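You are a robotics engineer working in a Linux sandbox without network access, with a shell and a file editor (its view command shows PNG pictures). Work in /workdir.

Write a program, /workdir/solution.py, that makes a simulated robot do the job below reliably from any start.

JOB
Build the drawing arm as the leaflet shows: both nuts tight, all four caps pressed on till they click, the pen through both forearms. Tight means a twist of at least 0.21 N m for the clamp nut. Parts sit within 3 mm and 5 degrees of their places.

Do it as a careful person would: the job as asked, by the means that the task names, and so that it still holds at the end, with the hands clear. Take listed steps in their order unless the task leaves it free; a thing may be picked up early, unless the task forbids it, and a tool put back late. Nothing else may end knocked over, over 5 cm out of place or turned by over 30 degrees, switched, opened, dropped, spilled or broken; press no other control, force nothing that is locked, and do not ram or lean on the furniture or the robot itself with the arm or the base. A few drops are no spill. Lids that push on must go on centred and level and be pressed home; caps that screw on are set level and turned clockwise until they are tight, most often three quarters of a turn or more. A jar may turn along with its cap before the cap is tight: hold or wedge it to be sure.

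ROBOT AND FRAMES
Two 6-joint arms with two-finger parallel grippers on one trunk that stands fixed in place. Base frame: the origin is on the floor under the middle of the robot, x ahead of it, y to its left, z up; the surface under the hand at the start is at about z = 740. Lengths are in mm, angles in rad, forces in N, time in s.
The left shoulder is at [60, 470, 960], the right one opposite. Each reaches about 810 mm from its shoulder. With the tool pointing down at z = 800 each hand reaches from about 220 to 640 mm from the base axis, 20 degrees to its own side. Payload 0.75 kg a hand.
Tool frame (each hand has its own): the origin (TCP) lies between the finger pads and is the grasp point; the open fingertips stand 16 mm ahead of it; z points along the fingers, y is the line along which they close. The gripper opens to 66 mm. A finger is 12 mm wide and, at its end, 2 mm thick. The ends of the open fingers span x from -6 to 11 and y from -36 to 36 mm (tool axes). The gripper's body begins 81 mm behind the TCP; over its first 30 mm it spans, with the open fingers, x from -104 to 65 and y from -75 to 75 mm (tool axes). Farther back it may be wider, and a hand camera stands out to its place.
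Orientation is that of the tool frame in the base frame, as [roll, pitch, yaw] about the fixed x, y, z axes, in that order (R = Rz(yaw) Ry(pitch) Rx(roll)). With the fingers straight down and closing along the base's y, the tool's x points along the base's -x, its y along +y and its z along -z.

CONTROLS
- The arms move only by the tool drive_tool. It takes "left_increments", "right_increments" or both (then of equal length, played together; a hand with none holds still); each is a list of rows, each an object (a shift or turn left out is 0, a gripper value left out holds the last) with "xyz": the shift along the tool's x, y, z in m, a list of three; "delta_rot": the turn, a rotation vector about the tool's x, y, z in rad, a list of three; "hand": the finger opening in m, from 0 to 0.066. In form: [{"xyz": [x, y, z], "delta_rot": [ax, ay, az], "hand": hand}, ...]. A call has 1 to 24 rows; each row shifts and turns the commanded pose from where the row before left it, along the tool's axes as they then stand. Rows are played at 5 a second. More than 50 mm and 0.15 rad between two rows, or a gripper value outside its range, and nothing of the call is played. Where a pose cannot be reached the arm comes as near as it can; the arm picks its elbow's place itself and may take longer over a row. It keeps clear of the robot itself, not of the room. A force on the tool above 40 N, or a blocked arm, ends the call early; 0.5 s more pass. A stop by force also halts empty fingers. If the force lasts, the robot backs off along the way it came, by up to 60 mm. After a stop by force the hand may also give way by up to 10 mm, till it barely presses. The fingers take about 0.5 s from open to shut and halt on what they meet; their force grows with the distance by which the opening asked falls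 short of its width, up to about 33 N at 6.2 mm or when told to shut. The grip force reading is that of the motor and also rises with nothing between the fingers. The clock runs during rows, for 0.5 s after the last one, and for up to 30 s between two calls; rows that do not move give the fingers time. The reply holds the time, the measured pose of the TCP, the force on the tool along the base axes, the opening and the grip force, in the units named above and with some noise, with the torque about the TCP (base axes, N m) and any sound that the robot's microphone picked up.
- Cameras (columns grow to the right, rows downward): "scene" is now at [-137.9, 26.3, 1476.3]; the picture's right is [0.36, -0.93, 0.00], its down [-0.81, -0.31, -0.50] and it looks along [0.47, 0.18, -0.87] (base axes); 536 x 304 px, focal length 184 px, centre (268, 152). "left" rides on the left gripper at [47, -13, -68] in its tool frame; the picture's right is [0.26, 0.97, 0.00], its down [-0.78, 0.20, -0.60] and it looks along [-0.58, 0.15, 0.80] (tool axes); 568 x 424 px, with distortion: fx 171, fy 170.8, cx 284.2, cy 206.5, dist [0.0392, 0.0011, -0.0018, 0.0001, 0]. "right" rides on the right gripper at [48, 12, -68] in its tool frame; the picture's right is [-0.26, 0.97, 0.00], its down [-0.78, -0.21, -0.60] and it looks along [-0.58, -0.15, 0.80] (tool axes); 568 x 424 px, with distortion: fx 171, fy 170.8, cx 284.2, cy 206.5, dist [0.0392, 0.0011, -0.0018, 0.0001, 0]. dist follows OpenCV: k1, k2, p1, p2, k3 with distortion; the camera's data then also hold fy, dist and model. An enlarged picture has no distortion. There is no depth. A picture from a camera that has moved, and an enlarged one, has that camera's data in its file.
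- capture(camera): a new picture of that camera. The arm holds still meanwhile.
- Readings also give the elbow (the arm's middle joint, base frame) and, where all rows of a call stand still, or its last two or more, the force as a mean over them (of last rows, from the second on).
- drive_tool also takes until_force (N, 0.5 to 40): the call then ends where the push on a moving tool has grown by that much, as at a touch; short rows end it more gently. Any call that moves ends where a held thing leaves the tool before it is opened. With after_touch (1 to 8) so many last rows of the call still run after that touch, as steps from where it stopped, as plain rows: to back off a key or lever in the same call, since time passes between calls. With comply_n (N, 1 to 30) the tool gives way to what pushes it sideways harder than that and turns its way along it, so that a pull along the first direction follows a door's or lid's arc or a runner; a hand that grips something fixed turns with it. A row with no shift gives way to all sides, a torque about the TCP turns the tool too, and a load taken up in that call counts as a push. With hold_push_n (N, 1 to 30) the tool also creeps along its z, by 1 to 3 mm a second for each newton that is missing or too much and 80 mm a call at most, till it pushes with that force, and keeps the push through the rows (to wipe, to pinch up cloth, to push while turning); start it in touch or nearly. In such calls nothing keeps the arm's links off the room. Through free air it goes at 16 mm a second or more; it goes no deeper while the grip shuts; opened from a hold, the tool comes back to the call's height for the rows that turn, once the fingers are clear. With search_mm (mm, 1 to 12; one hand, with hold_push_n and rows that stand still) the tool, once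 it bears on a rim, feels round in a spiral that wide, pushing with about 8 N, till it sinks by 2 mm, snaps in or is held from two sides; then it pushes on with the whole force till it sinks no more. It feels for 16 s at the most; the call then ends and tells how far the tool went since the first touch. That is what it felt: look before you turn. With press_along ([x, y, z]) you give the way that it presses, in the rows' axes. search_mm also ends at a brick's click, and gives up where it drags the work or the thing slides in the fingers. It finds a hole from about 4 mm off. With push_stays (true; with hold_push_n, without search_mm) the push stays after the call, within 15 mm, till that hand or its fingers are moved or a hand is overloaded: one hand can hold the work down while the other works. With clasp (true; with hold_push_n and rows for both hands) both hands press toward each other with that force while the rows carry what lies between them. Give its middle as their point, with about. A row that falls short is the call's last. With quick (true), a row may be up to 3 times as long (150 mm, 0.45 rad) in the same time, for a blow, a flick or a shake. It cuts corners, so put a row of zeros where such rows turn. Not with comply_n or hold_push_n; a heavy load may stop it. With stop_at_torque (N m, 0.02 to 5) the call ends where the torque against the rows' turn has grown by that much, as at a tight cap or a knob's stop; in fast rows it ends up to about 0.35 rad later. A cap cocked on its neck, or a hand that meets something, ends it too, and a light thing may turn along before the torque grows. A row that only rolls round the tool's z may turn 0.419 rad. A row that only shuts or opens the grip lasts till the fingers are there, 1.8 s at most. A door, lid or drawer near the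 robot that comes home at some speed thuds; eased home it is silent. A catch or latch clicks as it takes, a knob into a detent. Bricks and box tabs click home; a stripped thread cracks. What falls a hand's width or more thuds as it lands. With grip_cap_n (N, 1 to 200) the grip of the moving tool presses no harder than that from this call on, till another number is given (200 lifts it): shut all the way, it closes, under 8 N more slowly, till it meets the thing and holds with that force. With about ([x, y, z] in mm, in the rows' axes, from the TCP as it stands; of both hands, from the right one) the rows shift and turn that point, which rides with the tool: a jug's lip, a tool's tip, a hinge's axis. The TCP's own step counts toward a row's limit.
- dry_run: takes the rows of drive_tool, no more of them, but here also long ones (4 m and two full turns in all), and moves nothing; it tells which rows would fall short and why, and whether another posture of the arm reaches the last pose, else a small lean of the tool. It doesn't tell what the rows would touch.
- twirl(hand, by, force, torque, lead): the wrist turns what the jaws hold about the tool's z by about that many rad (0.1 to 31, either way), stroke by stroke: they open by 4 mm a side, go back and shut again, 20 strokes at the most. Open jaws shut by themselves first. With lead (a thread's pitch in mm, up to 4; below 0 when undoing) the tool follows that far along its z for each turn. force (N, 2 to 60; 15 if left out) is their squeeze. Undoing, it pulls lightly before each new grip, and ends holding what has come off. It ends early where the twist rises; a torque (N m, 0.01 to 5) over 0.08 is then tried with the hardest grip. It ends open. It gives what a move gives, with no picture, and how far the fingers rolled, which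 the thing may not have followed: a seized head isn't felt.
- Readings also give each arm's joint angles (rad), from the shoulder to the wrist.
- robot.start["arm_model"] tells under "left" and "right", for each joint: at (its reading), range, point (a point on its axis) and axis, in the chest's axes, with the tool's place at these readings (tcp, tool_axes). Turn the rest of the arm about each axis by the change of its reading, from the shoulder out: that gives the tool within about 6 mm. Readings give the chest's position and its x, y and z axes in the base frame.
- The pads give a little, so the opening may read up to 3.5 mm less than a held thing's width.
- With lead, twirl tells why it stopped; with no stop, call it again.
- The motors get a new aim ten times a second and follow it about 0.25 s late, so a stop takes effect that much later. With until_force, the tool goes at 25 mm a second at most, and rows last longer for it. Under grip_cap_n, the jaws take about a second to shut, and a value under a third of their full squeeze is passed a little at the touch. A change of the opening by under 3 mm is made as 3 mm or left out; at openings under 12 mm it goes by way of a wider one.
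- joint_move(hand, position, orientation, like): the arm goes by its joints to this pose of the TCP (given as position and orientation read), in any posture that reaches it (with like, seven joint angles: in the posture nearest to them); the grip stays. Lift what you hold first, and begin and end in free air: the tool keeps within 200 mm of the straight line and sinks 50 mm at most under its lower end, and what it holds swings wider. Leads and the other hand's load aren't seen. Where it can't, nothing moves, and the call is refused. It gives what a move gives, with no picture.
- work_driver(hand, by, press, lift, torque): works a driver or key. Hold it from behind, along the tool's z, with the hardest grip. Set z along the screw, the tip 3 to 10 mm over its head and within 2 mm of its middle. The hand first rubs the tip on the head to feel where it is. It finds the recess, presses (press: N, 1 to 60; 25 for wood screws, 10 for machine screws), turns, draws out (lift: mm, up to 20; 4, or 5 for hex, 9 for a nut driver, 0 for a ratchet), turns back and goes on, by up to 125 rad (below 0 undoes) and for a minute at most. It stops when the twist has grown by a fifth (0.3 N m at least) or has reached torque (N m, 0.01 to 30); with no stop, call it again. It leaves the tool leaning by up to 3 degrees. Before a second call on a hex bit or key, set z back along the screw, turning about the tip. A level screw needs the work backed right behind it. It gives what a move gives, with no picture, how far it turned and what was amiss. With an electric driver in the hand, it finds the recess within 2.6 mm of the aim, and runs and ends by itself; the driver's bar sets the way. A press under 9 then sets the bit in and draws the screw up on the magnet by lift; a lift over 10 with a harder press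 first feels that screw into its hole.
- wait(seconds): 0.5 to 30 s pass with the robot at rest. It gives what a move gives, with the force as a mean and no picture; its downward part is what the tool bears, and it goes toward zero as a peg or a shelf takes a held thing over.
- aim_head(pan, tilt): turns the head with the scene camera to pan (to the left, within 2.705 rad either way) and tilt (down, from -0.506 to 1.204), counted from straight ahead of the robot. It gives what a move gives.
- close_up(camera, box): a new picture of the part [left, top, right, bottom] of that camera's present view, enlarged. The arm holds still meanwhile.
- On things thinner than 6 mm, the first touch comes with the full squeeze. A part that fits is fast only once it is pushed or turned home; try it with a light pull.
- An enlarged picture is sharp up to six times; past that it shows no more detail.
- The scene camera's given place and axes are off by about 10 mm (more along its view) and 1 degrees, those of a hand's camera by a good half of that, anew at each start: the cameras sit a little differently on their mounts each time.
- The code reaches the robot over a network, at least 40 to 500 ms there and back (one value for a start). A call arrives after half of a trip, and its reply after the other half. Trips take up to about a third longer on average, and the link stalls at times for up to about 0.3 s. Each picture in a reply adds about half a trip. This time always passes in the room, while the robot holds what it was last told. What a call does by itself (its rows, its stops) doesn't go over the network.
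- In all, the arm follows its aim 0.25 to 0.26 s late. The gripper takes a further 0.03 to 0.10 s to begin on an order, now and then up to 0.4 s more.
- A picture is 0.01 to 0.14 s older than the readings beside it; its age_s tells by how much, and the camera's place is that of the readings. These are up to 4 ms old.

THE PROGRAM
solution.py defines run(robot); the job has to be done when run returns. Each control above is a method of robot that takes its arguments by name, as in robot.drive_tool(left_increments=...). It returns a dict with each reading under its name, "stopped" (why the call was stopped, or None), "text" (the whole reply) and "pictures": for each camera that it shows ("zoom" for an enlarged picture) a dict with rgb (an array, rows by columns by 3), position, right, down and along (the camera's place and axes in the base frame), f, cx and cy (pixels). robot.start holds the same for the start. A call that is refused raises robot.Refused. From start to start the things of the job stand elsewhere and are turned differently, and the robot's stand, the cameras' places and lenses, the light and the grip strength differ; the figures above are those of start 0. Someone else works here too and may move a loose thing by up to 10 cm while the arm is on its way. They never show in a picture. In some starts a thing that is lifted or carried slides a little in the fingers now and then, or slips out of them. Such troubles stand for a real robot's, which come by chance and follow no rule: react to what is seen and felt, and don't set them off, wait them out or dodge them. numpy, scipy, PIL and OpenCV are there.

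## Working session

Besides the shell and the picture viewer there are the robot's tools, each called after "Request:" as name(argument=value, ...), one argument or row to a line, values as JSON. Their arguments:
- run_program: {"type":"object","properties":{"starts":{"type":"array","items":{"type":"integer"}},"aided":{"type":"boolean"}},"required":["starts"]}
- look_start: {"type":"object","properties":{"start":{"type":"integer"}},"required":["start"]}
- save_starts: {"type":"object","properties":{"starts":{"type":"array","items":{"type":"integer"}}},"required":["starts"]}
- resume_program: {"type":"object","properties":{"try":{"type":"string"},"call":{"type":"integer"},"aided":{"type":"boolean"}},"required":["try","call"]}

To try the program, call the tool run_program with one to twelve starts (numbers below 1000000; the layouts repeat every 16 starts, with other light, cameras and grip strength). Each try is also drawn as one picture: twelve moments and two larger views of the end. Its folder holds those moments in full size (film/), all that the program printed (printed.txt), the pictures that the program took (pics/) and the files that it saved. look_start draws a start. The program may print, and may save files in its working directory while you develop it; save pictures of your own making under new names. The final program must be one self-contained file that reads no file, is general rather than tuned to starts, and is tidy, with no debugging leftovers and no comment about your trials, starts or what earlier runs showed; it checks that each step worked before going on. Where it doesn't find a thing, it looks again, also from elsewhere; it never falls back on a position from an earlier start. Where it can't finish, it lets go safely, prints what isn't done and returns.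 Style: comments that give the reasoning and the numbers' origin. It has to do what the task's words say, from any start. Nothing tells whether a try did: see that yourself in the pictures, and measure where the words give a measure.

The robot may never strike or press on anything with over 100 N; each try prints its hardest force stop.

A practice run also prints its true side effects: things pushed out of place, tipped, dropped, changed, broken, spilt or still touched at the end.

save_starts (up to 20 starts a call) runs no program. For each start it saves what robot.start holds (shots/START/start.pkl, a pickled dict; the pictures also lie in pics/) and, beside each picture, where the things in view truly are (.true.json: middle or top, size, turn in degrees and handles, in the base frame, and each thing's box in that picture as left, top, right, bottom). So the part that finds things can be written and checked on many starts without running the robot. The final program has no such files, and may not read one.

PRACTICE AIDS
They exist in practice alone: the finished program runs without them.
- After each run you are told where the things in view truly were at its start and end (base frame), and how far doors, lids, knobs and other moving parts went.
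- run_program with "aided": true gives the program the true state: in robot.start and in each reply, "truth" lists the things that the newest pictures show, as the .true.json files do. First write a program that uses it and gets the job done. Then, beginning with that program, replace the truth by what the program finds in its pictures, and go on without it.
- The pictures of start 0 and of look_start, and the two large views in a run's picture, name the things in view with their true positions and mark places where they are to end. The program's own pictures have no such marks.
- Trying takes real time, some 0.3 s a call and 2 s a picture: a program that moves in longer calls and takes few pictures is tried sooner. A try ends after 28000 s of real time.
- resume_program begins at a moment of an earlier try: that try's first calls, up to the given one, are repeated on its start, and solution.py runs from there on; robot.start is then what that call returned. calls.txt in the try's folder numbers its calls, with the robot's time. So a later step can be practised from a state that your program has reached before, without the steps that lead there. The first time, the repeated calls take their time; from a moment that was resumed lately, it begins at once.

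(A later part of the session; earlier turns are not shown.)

```bash
cd /workdir && cat src/e_cal* src/f_world* src/g_plan*
```

```text
# ----------------------------------------------------------------------------------------------
# Calibration. The readings are some degrees off, but nearly all of that is a fixed error in each
# joint's zero, in the arm's foot and in the camera's mount. The base serves as the target.
# ----------------------------------------------------------------------------------------------

def sight_base(view, guess, doubt):
    """The base's pose in one picture, whose camera may be off by doubt (1: some 30 mm and 4 degrees)."""
    shape, eye = BASE, view.pose[:3, 3]
    tries = []
    for roll, scale in itertools.product((0, -0.05, 0.05), repeat=2):
        pose = view.pose @ turn(Z * roll * doubt) @ inv(view.pose) @ guess
        tries.append(slide(view, shape, frame((pose[:3, 3] - eye) * scale * doubt) @ pose, 50 * doubt, level=False))
    pose = max(tries, key=lambda found: found[0])[1]
    return fit([(view, shape, np.eye(4), ())], pose, (30, 30, 30, 0.1, 0.1, 0.1), (16, 12, 8, 4, 3))


def calibration_poses(arm, base, count):
    """Views of the base from high enough to be safe, as unlike one another in the joints as can be."""
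    random, found = np.random.default_rng(0), []
    for _ in range(6000):
        place = base[:3, 3] + random.uniform([-260, -150, 150], [60, 330, 240]) * [1, arm.sign, 1]
        lean = turn(Z * random.uniform(-np.pi, np.pi))[:3, 0] * random.uniform(0, 0.75)
        pose = frame(place) @ turn(lean) @ turn(Z * random.uniform(-np.pi, np.pi)) @ DOWN
        x, y, z = at(inv(pose @ arm.mount) @ base, [30, 0, 10])
        # The upper part of a hand's picture is free of fingers.
        if abs(x) < 0.6 * z and -0.75 * z < y < -0.15 * z and z < 400 and place[0] > 250 and arm.strain(pose) < 0.9:
            found.append(arm.angles_for(pose))
    found = np.array(found)
    spread = found / found.std(0)
    chosen = [0]
    while len(chosen) < count:
        chosen.append(int(np.linalg.norm(spread[:, None] - spread[chosen], axis=2).min(1).argmax()))
    return sorted(found[chosen], key=lambda angles: angles[5])


def solve_calibration(arms, sightings, guess):
    """Fits the arms' errors and the base's place to (arm, joint angles, base as seen by the camera, information)."""
    # The errors to be expected, from the robot's description: foot, camera mount, joint zeros.
    usual = np.r_[3, 3, 3, 0.01, 0.01, 0.005, 6, 6, 8, 0.01, 0.01, 0.01, [0.03] * 6]
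    floor = np.diag(np.square([0.2, 0.2, 0.2, 0.001, 0.001, 0.001]))  # what this error model leaves unexplained
    weights = [np.linalg.cholesky(inv(inv(information) + floor)).T for *_, information in sightings]

    def apply(x):
        for arm, errors in zip(arms, x[3:].reshape(len(arms), -1) * usual):
            arm.foot = frame(arm.chain.shoulder) @ untwist(errors[:6]) @ frame(-arm.chain.shoulder)
            arm.mount, arm.zero = arm.given_mount @ untwist(errors[6:12]), errors[12:]
        return flat(guess[0, 3] + 30 * x[0], guess[1, 3] + 30 * x[1], MAT, yaw_of(guess) + 0.1 * x[2])

    def misses(x):
        back = inv(apply(x))
        return np.concatenate([x] + [weight @ twist(back @ arm.pose_at(angles) @ arm.mount @ seen)
                                     for (arm, angles, seen, _), weight in zip(sightings, weights)])

    start = least_squares(misses, np.zeros(3 + 18 * len(arms)), max_nfev=8).x
    result = least_squares(misses, start, loss='soft_l1', f_scale=2.0, max_nfev=15)
    return apply(result.x), np.linalg.norm(result.fun[len(start):].reshape(-1, 6), axis=1)
# ----------------------------------------------------------------------------------------------
# The world: where everything is believed to be, and how parts are found in pictures.
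# ----------------------------------------------------------------------------------------------

class Part:
    def __init__(self, kind, pose):
        self.kind, self.shape, self.pose = kind, kind.shape, pose
        self.seated = False

    @property
    def middle(self):
        return at(self.pose, self.kind.middle)


class World:
    def __init__(self, base):
        self.base, self.mat = base, base
        self.parts = []
        self.stands = {}  # for each kind that is kept on a stand, its pose there
        self.refuted = []  # (kind, place) where a closer look found no such part

    def loose(self):
        return [part for part in self.parts if not part.seated]

    def move_base(self, pose):
        for part in self.parts:
            if part.seated:
                part.pose = pose @ inv(self.base) @ part.pose
        self.base = pose

    def level(self, points, margin=0.0):
        """The height of the table, the mat or the base's plate under each point."""
        x, y, _ = at(inv(self.mat), points).T
        (x0, y0, _), (x1, y1, _) = MAT_SHAPE.corners.min(0) - margin, MAT_SHAPE.corners.max(0) + margin
        on_plate = (np.abs(at(inv(self.base), points)[..., :2]) < np.array([117.5, 100]) + margin).all(-1)
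        return np.where(on_plate, MAT + 10, np.where((x > x0) & (x < x1) & (y > y0) & (y < y1), MAT, TABLE))

    def in_bounds(self, point):
        """Whether a point is on the table and before the leaflet, whose drawings have the parts' colours."""
        x, y, _ = at(inv(self.mat), point)
        return -265 < x < 188 and -640 < y < 560

    def oddness(self, kind, pose):
        """What to take off the likeness of an unusual pose: not upright, in the part's stand, or in the air beside it."""
        odd = 0.04 * (tilt_of(pose) > 0.5)
        if kind in self.stands:
            stand = self.stands[kind]
            if tilt_of(pose) < 0.1 and abs(pose[2, 3] - stand[2, 3]) < 3.5:
                odd += 0.08 * (norm(at(pose, kind.middle) - at(stand, kind.middle)) > (6 if kind is PEN else kind.radius / 2))
            else:
                odd += 0.08 * kind.stand[1].holds(at(inv(stand) @ pose, kind.shape.edges[:, :3]), -0.5)
        return odd

    def solids(self, *without):
        return ([(BASE, self.base)] + [(kind.stand[1], pose) for kind, pose in self.stands.items()]
                + [(part.shape, part.pose) for part in self.parts if part not in without])

    def blockers(self, point, *without):
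        """What may hide things near a point."""
        return [(shape, pose, -0.3) for shape, pose in self.solids(*without)
                if np.linalg.norm(at(pose, shape.corners)[:, :2] - point[:2], axis=1).min() < 120]


def mat_gain(view, base):
    """What brings this camera's colours to the standard ones, from the mat on both sides of the base."""
    pixel = view.project(at(base, [(x, k * y, 0) for x in range(-150, 151, 15) for y in (112, 125) for k in (1, -1)]))
    pixel = pixel[view.inside(pixel)]
    return MAT_COLOUR / view.sample(pixel[None])[0]


def likeness(view, kind, pose, blockers):
    """How well a pose explains a picture, up to 1: edges where they should be, and the paint inside them only."""
    _, pixel, normal, outline = edge_samples(view, kind.shape, pose, blockers)
    scale = view.f / max(at(inv(view.pose) @ pose, kind.middle)[2], 20)
    aside = max(2.0, scale) * normal
    for shape, shape_pose, _ in [(kind.shape, pose, 0), *view.blockers]:
        outline &= ~view.shows(pixel + aside, shape, shape_pose)
    if outline.sum() < 10:
        return 0.0
    place, strength = edge_candidates(view, pixel, normal, 4)
    edges = np.average(((strength > 0.05) & (np.abs(place) < max(1.0, 0.3 * scale))).any(1), weights=1 + outline)
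    mask = view.painted(*kind.paints).astype(np.float32)
    inner, outer = (view.sample((pixel + k * aside)[None, outline], mask).mean() for k in (-1, 1))
    score = 0.6 * edges + 0.25 * inner + 0.15 * (1 - outer)
    for paint, points in kind.marks:
        points, eye = np.array(points, float), view.pose[:3, 3]
        shown = ~kind.shape.hides(points, at(inv(pose), eye), -6) & view.inside(view.project(at(pose, points)))
        for other, other_pose, margin in [*view.blockers, *blockers]:
            shown &= ~other.hides(at(inv(other_pose) @ pose, points), at(inv(other_pose), eye), margin)
        if shown.any():
            share = view.sample(view.project(at(pose, points[None, shown])), view.painted(paint).astype(np.float32)).mean()
            score -= max(0.2 - share, 0)
    return float(score)


def refine(views, kind, pose, blockers, lift=1.0, lean=0.01, reaches=(8, 4, 3)):
    """Fits a part that rests; lift (mm) and lean (rad) are the doubts of its height and its tilt."""
    pivot = frame(at(pose, kind.middle))
    offset = inv(pivot) @ pose
    pivot, _, _ = fit([(view, kind.shape, offset, blockers) for view in views], pivot, (8, 8, lift, lean, lean, 0.2), reaches)
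    return pivot @ offset


def patches(view, world, kind):
    """The patches of a kind's paint that could be one of its parts by their size: (pixel, point of the part there)."""
    found = []
    for paint, points in kind.marks or [(kind.paints[0], [kind.middle])]:
        point, masks = np.mean(points, 0), [view.painted(paint)]
        middle = view.on_level(view.size / 2, MAT)
        scale = view.f / np.clip(at(inv(view.pose), middle)[2], 100, 900)  # px a mm, roughly
        if paint in (WHITE, GREY):
            # The table is nearly white too: keep what is brighter than its surroundings.
            value = view.hsv[..., 2]
            masks.append(masks[0] & (value > 1.08 * cv2.blur(value, (int(2.6 * kind.radius * scale),) * 2)))
        least = 15 if len(kind.marks) > 1 else 3 * kind.radius  # mm2
        for mask in masks:
            mask = cv2.morphologyEx(mask, cv2.MORPH_OPEN, np.ones((max(3, int(1.5 * scale) | 1),) * 2))
            _, _, stats, pixels = cv2.connectedComponentsWithStats(mask)
            for (_, _, width, height, area), pixel in zip(stats[1:], pixels[1:]):
                if (area > least * scale ** 2 and max(width, height) < 3.2 * kind.radius * scale
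                        and world.in_bounds(view.on_level(pixel, MAT + max(point[2], 5)))
                        and all(norm(pixel - other) > 4 * scale for other, _ in found)):
                    found.append((pixel, point))
    return found


def guesses(view, world, kind, pixel, point):
    """Every way that a part may lie with that point behind a pixel. At first the long parts are on their stands."""
    poses, shelved = [], kind.stand and not world.parts
    for rest in kind.rests[:1] if shelved else kind.rests:
        upright = abs(rest[2, 2]) > 0.99
        height = at(kind.lying(rest, 0, 0, 0, 0), point)[2]
        levels = {float(world.level(view.on_level(pixel, level + height))) for level in (TABLE, MAT, MAT + 10)}
        if kind.stand and rest is UPRIGHT:
            on_stand = MAT + kind.stand[0] + kind.shape.corners[:, 2].min()
            levels = {on_stand} if shelved else levels | {on_stand}
        for level, yaw in itertools.product(levels, np.arange(0, 2 * np.pi / (kind.fold if upright else 1), np.pi / 12)):
            pose = kind.lying(rest, 0, 0, level, yaw)
            poses.append(frame(view.on_level(pixel, level + height) - at(pose, point)) @ pose)
    # A part that lies over the mat's edge leans down toward the table.
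    spot, compass = view.on_level(pixel, MAT + 10), np.array([X, Y, -X, -Y]) @ world.mat[:3, :3].T
    slope = np.minimum(world.level(spot + kind.radius * compass), MAT) @ compass
    if norm(slope) > 1 and not shelved:
        lean = turn(0.28 * cross(unit(slope), Z))
        poses += [frame(at(pose, point)) @ lean @ frame(-at(pose, point)) @ pose for pose in poses]
    return poses


def recognise(view, world, kind, poses, without=()):
    """The best of some guesses at a part's pose, fitted to a picture: (likeness, pose)."""
    blockers = world.blockers(at(poses[0], kind.middle), *without)
    slid = [slide(view, kind.shape, pose, 5 + 0.3 * kind.radius, blockers) for pose in poses]
    found, tried = [], []
    for _, pose in sorted(slid, key=score_of, reverse=True):
        # The best two guesses for each way of lying and each height are worth a fit.
        if sum(norm(pose[2] / [1, 1, 1, 40] - other) < 0.1 for other in tried) < 2:
            tried.append(pose[2] / [1, 1, 1, 40])
            pose = refine([view], kind, pose, blockers)
            found.append((likeness(view, kind, pose, blockers) - world.oddness(kind, pose), pose))
    score, pose = max(found, key=score_of)
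    if 0.5 < score < 0.8 or score > 0.5 and np.ptp(world.level(at(pose, kind.shape.corners), 4)) > 0:
        # Over an edge, or on something else, it may lean by any angle.
        pose = refine([view], kind, pose, blockers, 3, 0.2, (12, 8, 4, 3))
        found.append((likeness(view, kind, pose, blockers) - world.oddness(kind, pose) - 0.04, pose))
    return max(found, key=score_of)


def find_parts(view, world):
    """The loose parts in a picture of the whole mat, as many of each kind as are still to be built in."""
    seated, parts = [part for part in world.parts if part.seated], []

    def claimed(pixel, others):
        return any(cv2.pointPolygonTest(cv2.convexHull(view.project(at(part.pose, part.shape.corners)).astype(np.float32)),
                                        tuple(pixel), True) > -2 for part in others)

    def rank(found):
        return found[0] - 0.2 * sum(kind is found[1].kind and norm(place - found[1].middle) < 10 for kind, place in world.refuted)

    # Most parts have stayed where they were, and what was known of those is kept.
    known = []
    for part in world.loose():
        score, pose = recognise(view, world, part.kind, [part.pose], [part])
        if norm(at(pose, part.kind.middle) - part.middle) < 5:
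            known.append((score + 0.08, part))
    sure = [found[1] for found in known if rank(found) > 0.85]
    # The kinds with a plain paint of their own come first, so that their patches need not be tried for the others.
    for kind in (UPPER_ARM, FOOTED, PLAIN, ELBOW_CAP, SHAFT_CAP, PEN, NUT, SLATE, BAR, SERVO, RING):
        wanted = kind.count - sum(part.kind is kind for part in seated)
        found = [(score, part) for score, part in known if part.kind is kind]
        if sum(part.kind is kind for part in sure) < wanted:
            unsure = [part for part in world.loose() if part not in sure]
            fits = [recognise(view, world, kind, guesses(view, world, kind, pixel, point), unsure)
                    for pixel, point in patches(view, world, kind) if not claimed(pixel, seated + parts + sure)]
            found += [(score, Part(kind, pose)) for score, pose in fits]
        for score, part in sorted(found, key=rank, reverse=True):
            least = 0.7 if kind in (NUT, SHAFT_CAP) else 0.55  # the servos' band and the pen share their paints
            twin = claimed(view.project(part.middle), [other for other in parts if other.kind is kind or part not in sure])
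            if wanted and score > least and not twin:
                part.score = score
                parts.append(part)
                wanted -= 1
    return parts
# ----------------------------------------------------------------------------------------------
# Planning. The hand comes straight down on everything, so a map of heights tells where it fits.
# ----------------------------------------------------------------------------------------------

MOST_LEAN = rad(53)  # of the hand from the vertical


class Terrain:
    """The height of what stands on the table, in cells of 1 mm."""

    CORNER = np.array([100.0, -800.0])

    def __init__(self, world, *without):
        self.heights, self.grown = np.full((1500, 760), TABLE, np.float32), {}
        pieces = [at(pose, piece) for shape, pose in [(MAT_SHAPE, world.mat)] + world.solids(*without)
                  for piece in shape.pieces]
        pieces.append(at(world.mat, LEAFLET))
        for piece in sorted(pieces, key=lambda piece: piece[:, 2].max()):
            outline = cv2.convexHull(np.round((piece[:, :2] - self.CORNER) * 8).astype(np.int32))
            cv2.fillConvexPoly(self.heights, outline, float(piece[:, 2].max()), shift=3)

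    def under(self, points, margin):
        """The greatest height within a margin of each point."""
        if margin not in self.grown:
            self.grown[margin] = cv2.dilate(self.heights, cv2.getStructuringElement(cv2.MORPH_ELLIPSE, (2 * margin + 1,) * 2))
        u, v = np.clip(np.round(points[:, :2] - self.CORNER).astype(int), 0, [759, 1499]).T
        return self.grown[margin][v, u]

    def room(self, points, margin):
        return float((points[:, 2] - self.under(points, margin)).min())

    def opening_for(self, tool, width):
        """The widest useful opening with which the hand fits round something here, or None."""
        if self.room(at(tool, PALM_POINTS), 7) > 4 and self.room(at(tool, finger_points(round(width))), 1) > 0.9:
            for spare in (16, 11, 7):
                opening = min(round(width + spare), 66)
                if self.room(at(tool, finger_points(opening)), 2) > 0.9:
                    return opening
        return None


@functools.lru_cache(None)
def finger_points(opening):
    return fingers_shape(opening).edges[:, :3]


Grasp = collections.namedtuple('Grasp', 'tool middle width cost')  # tool and middle in the part's frame
Stance = collections.namedtuple('Stance', 'cost tool opening pose')  # the hand's pose, and the part's with it
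Move = collections.namedtuple('Move', 'cost arm grasp take put final', defaults=[True])  # final: to the part's seat


@functools.lru_cache(None)
def grasps_of(kind):
    """Every way to hold a part: at each of its grips, from all round the line of closing, more or less deep."""
    found, points = [], kind.shape.edges[:, :3]
    for (middle, line, width, cost), angle, back in itertools.product(kind.grips, np.arange(72) * np.pi / 36, (0, 1.6, 3.2)):
        approach = turn(line * angle)[:3, :3] @ -Z
        for closing in (line, -line):
            axes = np.array([cross(closing, approach), closing, approach]).T
            # A nut is held on the axis that the hand turns about, and as upright as can be.
            tool = frame(middle - axes @ (PAD * [kind is not NUT, 1, 1] + [0, 0, back]), axes)
            local = at(inv(tool), points)
            if not fingers_shape(round(width + 1.4)).holds(local, 0) and not PALM.holds(local, 4):
                found.append(Grasp(tool, np.array(middle, float), width, cost + 0.12 * back + 6 * (kind is NUT) * abs(wrap(angle))))
    return found


def stance_cost(arm, tool):
    """How awkward a pose of the hand is, or infinity where it is out of reach."""
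    lean = math.acos(min(-tool[2, 2], 1))
    if lean > MOST_LEAN or abs(tool[2, 1]) > 0.3:
        return np.inf
    strain = arm.strain(tool)
    # The camera measures best across its line of sight, so that line should be steep.
    slant = math.acos(-unit(tool[:3, :3] @ (PAD - arm.mount[:3, 3]))[2])
    return 0.7 * strain ** 2 + 0.7 * lean ** 2 + max(slant - 0.5, 0) ** 2 + 2 * abs(tool[2, 1]) if strain < 1 else np.inf


def options(arm, grasp, poses):
    costs = ((stance_cost(arm, pose @ grasp.tool), pose) for pose in poses)
    return sorted((option for option in costs if option[0] < np.inf), key=lambda option: option[0])


def best_stance(terrain, grasp, choices):
    """The cheapest of the options at which the hand fits; room to open wide is worth something."""
    best = None
    for cost, pose in choices:
        if best and cost >= best.cost:
            break
        opening = terrain.opening_for(pose @ grasp.tool, grasp.width)
        if opening:
            cost += 0.04 * (min(grasp.width + 16, 66) - opening)
            if not best or cost < best.cost:
                best = Stance(cost, pose @ grasp.tool, opening, pose)
    return best


def plan_move(arms, terrain, kind, starts, goals):
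    """The cheapest way for one hand to carry a part from one of these poses to one of those, or None."""
    starts, goals = ([pose @ alike for pose in poses for alike in kind.alike] for poses in (starts, goals))
    ups = [np.unique(np.round([pose[2, :3] for pose in poses], 2), axis=0) for poses in (starts, goals)]
    candidates = []
    for grasp in grasps_of(kind):
        if all((-up @ grasp.tool[:3, 2]).max() > math.cos(MOST_LEAN) for up in ups):
            for arm in arms:
                takes = options(arm, grasp, starts)
                puts = takes and options(arm, grasp, goals)
                if puts:
                    candidates.append((grasp.cost + takes[0][0] + puts[0][0], arm, grasp, takes, puts))
    best = None
    for least, arm, grasp, takes, puts in sorted(candidates, key=lambda candidate: candidate[0]):
        if best and least >= best.cost:
            break
        take = best_stance(terrain, grasp, takes)
        put = take and best_stance(terrain, grasp, puts)
        if put and (not best or grasp.cost + take.cost + put.cost < best.cost):
            best = Move(grasp.cost + take.cost + put.cost, arm, grasp, take, put)
    return best


def plan_carry(arms, terrain, part, goals):
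    """A move for a part as it lies. At the arm's full reach a long part is taken askew; it rolls square in the grip."""
    move = plan_move(arms, terrain, part.kind, [part.pose], goals)
    if move is None and part.kind.fold < 24:
        axis = frame([0, 0, part.kind.grips[0][0][2]])
        rolled = [part.pose @ axis @ turn(X * roll) @ inv(axis) for roll in (-0.22, -0.16, -0.1, 0.1, 0.16, 0.22)]
        move = plan_move(arms, terrain, part.kind, rolled, goals)
    return move


def free_spots(arms, world, terrain, part, keep_out):
    """A few level places with room for a part and the fingers, the handiest for both arms first."""
    grid = np.array([(x, y, 0.0) for x in range(250, 600, 15) for y in range(-400, 401, 15)])
    grid[:, 2] = world.level(grid)
    reach = int(part.kind.radius) + 16
    rim = [world.level(grid + reach * turn(Z * k * np.pi / 4)[:3, 0]) == grid[:, 2] for k in range(8)]
    grid = grid[np.all(rim, 0) & (grid[:, 2] >= MAT) & (terrain.under(grid, reach) < grid[:, 2] + 5) & ~keep_out(grid, reach)]
    far = np.max([np.linalg.norm(grid - arm.chain.shoulder, axis=1) for arm in arms], 0)
    spots = []
    for spot in grid[np.argsort(far + 0.3 * np.linalg.norm(grid - part.middle, axis=1))]:
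        if all(norm(spot - other) > 70 for other in spots):
            spots.append(spot)
    return spots[:6]


def nowhere(points, margin):
    return np.zeros(len(points), bool)


def plan_stopover(arms, world, part, seats, keep_out=nowhere):
    """A move that puts a part down more upright, or where a hand can take it on to its seat: (cost of both, move)."""
    kind, terrain, best = part.kind, Terrain(world, part), (np.inf, None)
    spots = free_spots(arms, world, terrain, part, keep_out)
    # One grip turns a part by a quarter turn at most, so one that is upside down goes onto its side first.
    for rest in [UPRIGHT] if tilt_of(part.pose) < 2.2 else [rest for rest in kind.rests if abs(rest[2, 2]) < 0.1]:
        for count, spot in enumerate(spots):
            if count >= 2 and best[1]:
                break
            yaws = np.arange(0, 2 * np.pi / (kind.fold if rest is UPRIGHT else 1), np.pi / 6)
            for pose in [kind.lying(rest, *spot, yaw) for yaw in yaws]:
                onward = plan_move(arms, terrain, kind, [pose], seats) if rest is UPRIGHT and seats else None
                cost = onward.cost if onward else 6.0
                move = plan_carry(arms, terrain, part, [pose]) if cost < best[0] else None
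                if move and cost + move.cost < best[0]:
                    best = cost + move.cost, move
    return best
```

```bash
cd /workdir && cat src/h_work*
```

```text
# ----------------------------------------------------------------------------------------------
# Handling: looking, picking up, putting down.
# ----------------------------------------------------------------------------------------------

class Bench:
    """Both arms and the cameras, with what they know of the table."""

    def __init__(self, robot):
        self.link = Link(robot)
        self.arms = [Arm(self.link, 'left'), Arm(self.link, 'right')]
        self.world = self.lens = self.eye = self.gain = None
        self.busy = None  # the arm that is not parked

    # ------------------------------------------------------------------------------ getting ready

    def park_angles(self, arm):
        return arm.angles_for(shift(280, arm.sign * 500, 1030) @ DOWN)  # out of the scene camera's way

    def set_up(self):
        for arm in self.arms:
            arm.sync(self.park_angles(arm))
        base = self.find_base()
        sightings = []
        for arm in self.arms:
            gains = []
            for angles in calibration_poses(arm, base, 10):
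                arm.swing_to(angles, rest=2)
                view = arm.look(at(base, BASE.corners), 20)
                seen, share, information = sight_base(view, base, 1)
                if share > 0.6:
                    sightings.append((arm, view.angles, inv(view.pose) @ seen, information))
                    gains.append(mat_gain(view, seen))
            if len(gains) < 6:
                raise Trouble(f'the {arm.side} hand does not see the base')
            arm.gain = np.median(np.vstack(gains), 0)
            arm.swing_to(self.park_angles(arm))
        self.world = World(solve_calibration(self.arms, sightings, base)[0])
        self.survey(first=True)

    def scene_close_up(self, box):
        return self.link.call('close_up', camera='scene', box=box)['pictures']['zoom']

    def find_base(self):
        """The base's rough pose: the teal patch of its size."""
        for pan in (-0.1, 0.35, -0.55):
            self.link.call('aim_head', pan=pan, tilt=0.87)
            self.lens = self.link.call('capture', camera='scene')['pictures']['scene']
            wide = View(self.lens, self.lens['rgb'].mean() / self.lens['rgb'].mean((0, 1)))
            for outline in cv2.findContours(wide.painted(TEAL), cv2.RETR_EXTERNAL, cv2.CHAIN_APPROX_NONE)[0]:
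                (x, y), sides, angle = cv2.minAreaRect(wide.on_level(outline[:, 0], MAT + 10)[:, :2].astype(np.float32))
                if abs(max(sides) - 235) < 45 and abs(min(sides) - 200) < 40:
                    view = View(self.scene_close_up(zoom_box(self.lens, at(inv(wide.pose), [[x, y, MAT]]), 150)))
                    seen, share, _ = sight_base(view, flat(x, y, MAT, wrap(rad(angle), np.pi / 2)), 0.5)
                    if share > 0.6:
                        return flat(*view.on_level(view.project(seen[:3, 3]), MAT), yaw_of(seen))
        raise Trouble('the base is not to be seen')

    def survey(self, first=False):
        """Finds the base and the loose parts in a mosaic of enlarged pictures from the head's camera."""
        self.park()
        world, wide = self.world, View(self.lens)
        field = [(x, y, 0) for x in (-270, 190) for y in (-620, 500)] + [(130, -370, 120)]
        pixel = wide.project(at(world.mat, field))
        low, high, tile = pixel.min(0).clip(0, wide.size), pixel.max(0).clip(0, wide.size), wide.size // 5
        steps = [np.linspace(a, b - t, int(np.ceil((b - a) / (t - 3)))).astype(int) for a, b, t in zip(low, high, tile)]
        view = View(stitch([self.scene_close_up(np.r_[corner, corner + tile].tolist()) for corner in itertools.product(*steps)]))
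        if first:
            # The base and the mat, whose place the hands have measured, tell where this camera truly is.
            seen = sight_base(view, world.base, 0.5)[0]
            seen = fit([(view, shape, np.eye(4), ()) for shape in (BASE, MAT_SHAPE)], seen, (10, 10, 10, 0.02, 0.02, 0.02),
                       (12, 8, 4, 3))[0]
            self.gain, self.eye = np.median(mat_gain(view, seen), 0), world.base @ inv(seen) @ view.pose
        view.pose, view.gain = self.eye, self.gain
        if not first:
            pose = slide(view, BASE, world.base, 70)[1]
            pose = fit([(view, BASE, np.eye(4), ())], pose, (20, 20, 0.1, 1e-4, 1e-4, 0.2), (16, 12, 8, 4, 3))[0]
            world.move_base(flat(*pose[:2, 3], MAT, yaw_of(pose)))
        world.parts = [part for part in world.parts if part.seated] + find_parts(view, world)
        if first:
            world.stands = {part.kind: flat(*part.pose[:3, 3], yaw_of(part.pose)) for part in world.parts if part.kind.stand}

    # ------------------------------------------------------------------------------ getting about

    def park(self):
        if self.busy:
            self.travel(self.busy, self.busy.pose_at(self.park_angles(self.busy)))
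            self.busy = None

    def outline(self, arm):
        """Points on the hand and on what it holds, in the tool's frame."""
        points = [PALM_POINTS, finger_points(round(arm.opening))[::3]]
        return np.vstack(points + ([at(arm.load[1], arm.load[0].shape.edges[::4, :3])] if arm.load else []))

    def travel(self, arm, goal, clear=10, margin=10, **options):
        """Up, across and down again, no higher than needed, so that what slips does not fall far."""
        if self.busy is not arm:
            self.park()
            self.busy = arm
        terrain, points, start = Terrain(self.world, *(arm.load or [])[:1]), self.outline(arm), arm.pose
        for height in np.arange(min(start[2, 3], goal[2, 3]), 1040, 15):
            a, b = arm.raised(start, height), arm.raised(goal, height)
            across = arm.arc(arm.angles_for(a), arm.angles_for(b))
            stops = np.array([arm.angles_for(a)] + across)
            checks = np.vstack([stops] + [stops[:-1] + share * np.diff(stops, axis=0) for share in (1 / 3, 2 / 3)])
            if all(terrain.room(at(arm.pose_at(angles), points), margin) > clear for angles in checks):
                break
        up, down = arm.line(start, a, 12), arm.line(b, goal, 12)
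        arm.follow(up + up[-1:] + across + across[-1:] + down, **options)

    def viewpoint(self, arm, tool, clear, points):
        """A pose near a tool pose, at least so many mm over it, from which the hand's camera sees these points."""
        terrain, outline, best = Terrain(self.world, *(arm.load or [])[:1]), self.outline(arm), (-np.inf, None)
        sideways = [np.zeros(3)] + [r * turn(Z * k * np.pi / 4)[:3, 0] for r in (18, 36) for k in range(8)]
        for rise, side in itertools.product((0, 15, 35, 60), sideways):
            pose = frame(side + (clear + rise) * Z) @ tool
            eye = at(inv(pose), (pose @ arm.mount)[:3, 3])
            local = at(inv(pose), points)
            seen = at(inv(arm.mount), local)
            shown = (np.abs(seen[:, :2]) < seen[:, 2:] * [1.2, 0.95]).all(1) & (seen[:, 2] > 45)
            shown &= ~fingers_shape(round(arm.opening)).hides(local, eye, 2.0)
            if arm.load:
                shown &= ~arm.load[0].shape.hides(at(inv(arm.load[1]), local), at(inv(arm.load[1]), eye), 2.0)
            score = shown.mean() - (rise + norm(side)) / 300 - 3 * max(arm.strain(pose) - 1, 0)
            if score > best[0] and terrain.room(at(pose, outline), 5) > 6:
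                best = score, pose
        return arm.raised(tool, tool[2, 3] + clear + 80) if best[1] is None else best[1]

    # ------------------------------------------------------------------------------ loose parts

    def inspect(self, arm, part, tool):
        """Looks at a loose part from near a tool pose and corrects its pose."""
        kind, world = part.kind, self.world
        points = at(part.pose, part.shape.edges[::7, :3])
        self.travel(arm, self.viewpoint(arm, tool, 35, points), rest=2)
        for margin in (12, 110):
            view = arm.look(points, margin)
            view.blockers = view.blockers if margin < 50 else [(fingers_shape(round(arm.opening)), view.tool, 2.0)]
            near = [guesses(view, world, kind, pixel, point) for pixel, point in patches(view, world, kind)]
            near = sorted((poses for poses in near if self.unclaimed(at(poses[0], kind.middle), part)),
                          key=lambda poses: norm(at(poses[0], kind.middle) - part.middle))
            score, pose = recognise(view, world, kind, [part.pose], [part])
            if score < 0.85 or kind in (SHAFT_CAP, ELBOW_CAP):
                score, pose = max([(score, pose)] + [recognise(view, world, kind, poses, [part]) for poses in near[:2]],
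                                  key=lambda found: found[0])
            note('inspect', view, [(part.shape, pose)], kind.name, score, gap(part.pose, pose))
            if score > (0.55 if kind is SERVO else 0.65):  # black on black shows few edges
                part.pose = pose
                return margin < 50
        world.refuted.append((kind, part.middle))
        raise Trouble(f'the {kind.name} is not where it was')

    def unclaimed(self, point, part):
        return all(norm(other.middle - point) > 0.8 * other.kind.radius for other in self.world.parts
                   if other is not part and other.kind.paints[0] == part.kind.paints[0])

    def pick(self, part, move):
        arm, grasp, tool = move.arm, move.grasp, move.take.tool
        above = max(at(part.pose, part.shape.corners)[:, 2].max() - at(tool, PAD)[2], 0)
        above = min(above, 12) + 9
        self.travel(arm, shift(z=above + 8) @ tool, opening=move.take.opening)
        miss = arm.settle(shift(z=above) @ tool, 0.9)
        arm.sink(shift(z=above) @ tool, above + miss[2] * -1, step=4, rest=1)
        before = arm.pose
        arm.grip(0)
        say('grip', arm.opening, 'miss', gap(tool, before), gap(before, arm.pose))
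        if abs(arm.opening + 1.2 - grasp.width) > 2.5:
            raise Trouble(f'the fingers missed the {part.kind.name}')
        # The pads centre the part and square it up; the rest stays as it was when they shut.
        held = inv(arm.pose) @ move.take.pose
        line = held[:3, :3] @ grasp.tool[:3, 1]
        middle = at(held, grasp.middle)
        held = frame(middle * [1, 0, 1]) @ swing(line, Y) @ frame(-middle) @ held
        arm.load = part, held
        self.lift(arm, 14)
        arm.gripped = grasp.width - 1.2

    def lift(self, arm, height):
        pose = arm.pose
        arm.glide(arm.raised(pose, pose[2, 3] + height), step=5)

    def measure_load(self, arm, views):
        """Fits the held part's pose in the hand; between the pads it can only slide along them and turn about their line."""
        part, held = arm.load
        view, pad = views[0], views[0].tool @ frame(PAD)
        offset = frame(-PAD) @ held
        sights = [(view, part.shape, offset, ()) for view in views]

        def fitted(start, spread, prior):
            pose = fit(sights, start, spread, (12, 8, 4, 3), prior)[0]
            return likeness(view, part.kind, pose @ offset, ()), pose

        def slid(turned, down, reach):
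            start = shift(z=-down) @ pad @ turn(Y * turned) @ offset
            return slide(view, part.shape, start, reach, level=False)[1] @ inv(offset)

        # Its tilt is known better from how it lay than from a picture, unless the picture plainly says otherwise.
        found = [fitted(start, (1.5, 1, 1.5, 0.004, 0.005, 0.012), pad) for start in (pad, slid(0, 0, 4))]
        starts = [slid(turned, down, 10) for turned in (0, -0.12, 0.12, -0.3, 0.3, -0.6, 0.6) for down in (0, 6)]
        found += [(score - 0.05, pose) for score, pose in
                  (fitted(start, (8, 1, 8, 0.004, 0.2, 0.012), pad) for start in starts[:2 if max(found, key=score_of)[0] > 0.85 else None])]
        score, pose = max(found, key=score_of)
        note('load', view, [(part.shape, pose @ offset)], part.kind.name, score, twist(inv(pad) @ pose), max(found[:2], key=score_of)[0])
        if score < 0.45:
            raise Trouble(f'the {part.kind.name} is not in the hand as it should be')
        arm.load = part, inv(view.tool) @ pose @ offset

    def release(self, arm, opening, height=25):
        part, held = arm.load
        part.pose, arm.load = arm.pose @ held, None
        arm.grip(opening)
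        self.lift(arm, height)

    def put_down(self, move):
        """Sets the held part down on the table, the mat or the base."""
        arm = move.arm
        part = arm.load[0]
        self.travel(arm, shift(z=18) @ move.put.pose @ inv(arm.load[1]), rest=2)
        self.measure_load(arm, [arm.look(at(arm.pose @ arm.load[1], part.shape.corners), 12)])
        tool = move.put.pose @ inv(arm.load[1])
        if not self.fits(arm, tool, move.grasp.width):
            raise Trouble(f'the {part.kind.name} has turned in the hand')
        arm.glide(shift(z=12) @ tool)
        miss = arm.settle(shift(z=4) @ tool, 2.0)
        arm.sink(shift(z=4) @ tool, 4.5 - miss[2], rest=1)
        self.release(arm, move.put.opening)

    def fits(self, arm, tool, width):
        """Whether the loaded hand can go to a pose that differs from the planned one."""
        terrain = Terrain(self.world, arm.load[0])
        return (arm.strain(tool) < 1.15 and terrain.room(at(tool, PALM_POINTS), 5) > 2
                and terrain.room(at(tool, finger_points(round(width))), 1) > -0.5)

    def let_go(self, arm):
        """Frees a hand, whatever it holds and however: it feels its way down onto a free spot before it opens."""
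        part, arm.gripped = arm.load and arm.load[0], None
        if part and arm.opening > 2.5:
            self.lift(arm, 30)
            terrain = Terrain(self.world, part)
            spots = free_spots(self.arms, self.world, terrain, part, nowhere)
            hang = 2 * part.kind.radius
            tools = [frame(spot + 3 * Z) @ turn(Z * yaw) @ frame(axes=arm.pose[:3, :3]) @ shift(z=-16)
                     for spot in spots for yaw in np.arange(12) * np.pi / 6]
            tool = min(tools, key=lambda tool: arm.strain(shift(z=hang) @ tool) + arm.strain(tool)
                       + (terrain.room(at(tool, PALM_POINTS), 7) < 4) * 9)
            self.travel(arm, shift(z=hang) @ tool, clear=hang)
            start, aimed = arm.pose, 0.0
            while aimed < start[2, 3] - tool[2, 3] - 1 and arm.pose[2, 3] < start[2, 3] - aimed + 4:
                depth = min(8.0, start[2, 3] - tool[2, 3] - aimed)
                arm.sink(shift(z=-aimed) @ start, depth, rest=1)
                aimed += depth
            say('let go at', arm.pose[2, 3] - tool[2, 3])
        arm.load = None
        arm.grip(min(arm.opening + 12, 66), grip_cap_n=200)
        self.lift(arm, 40)
```

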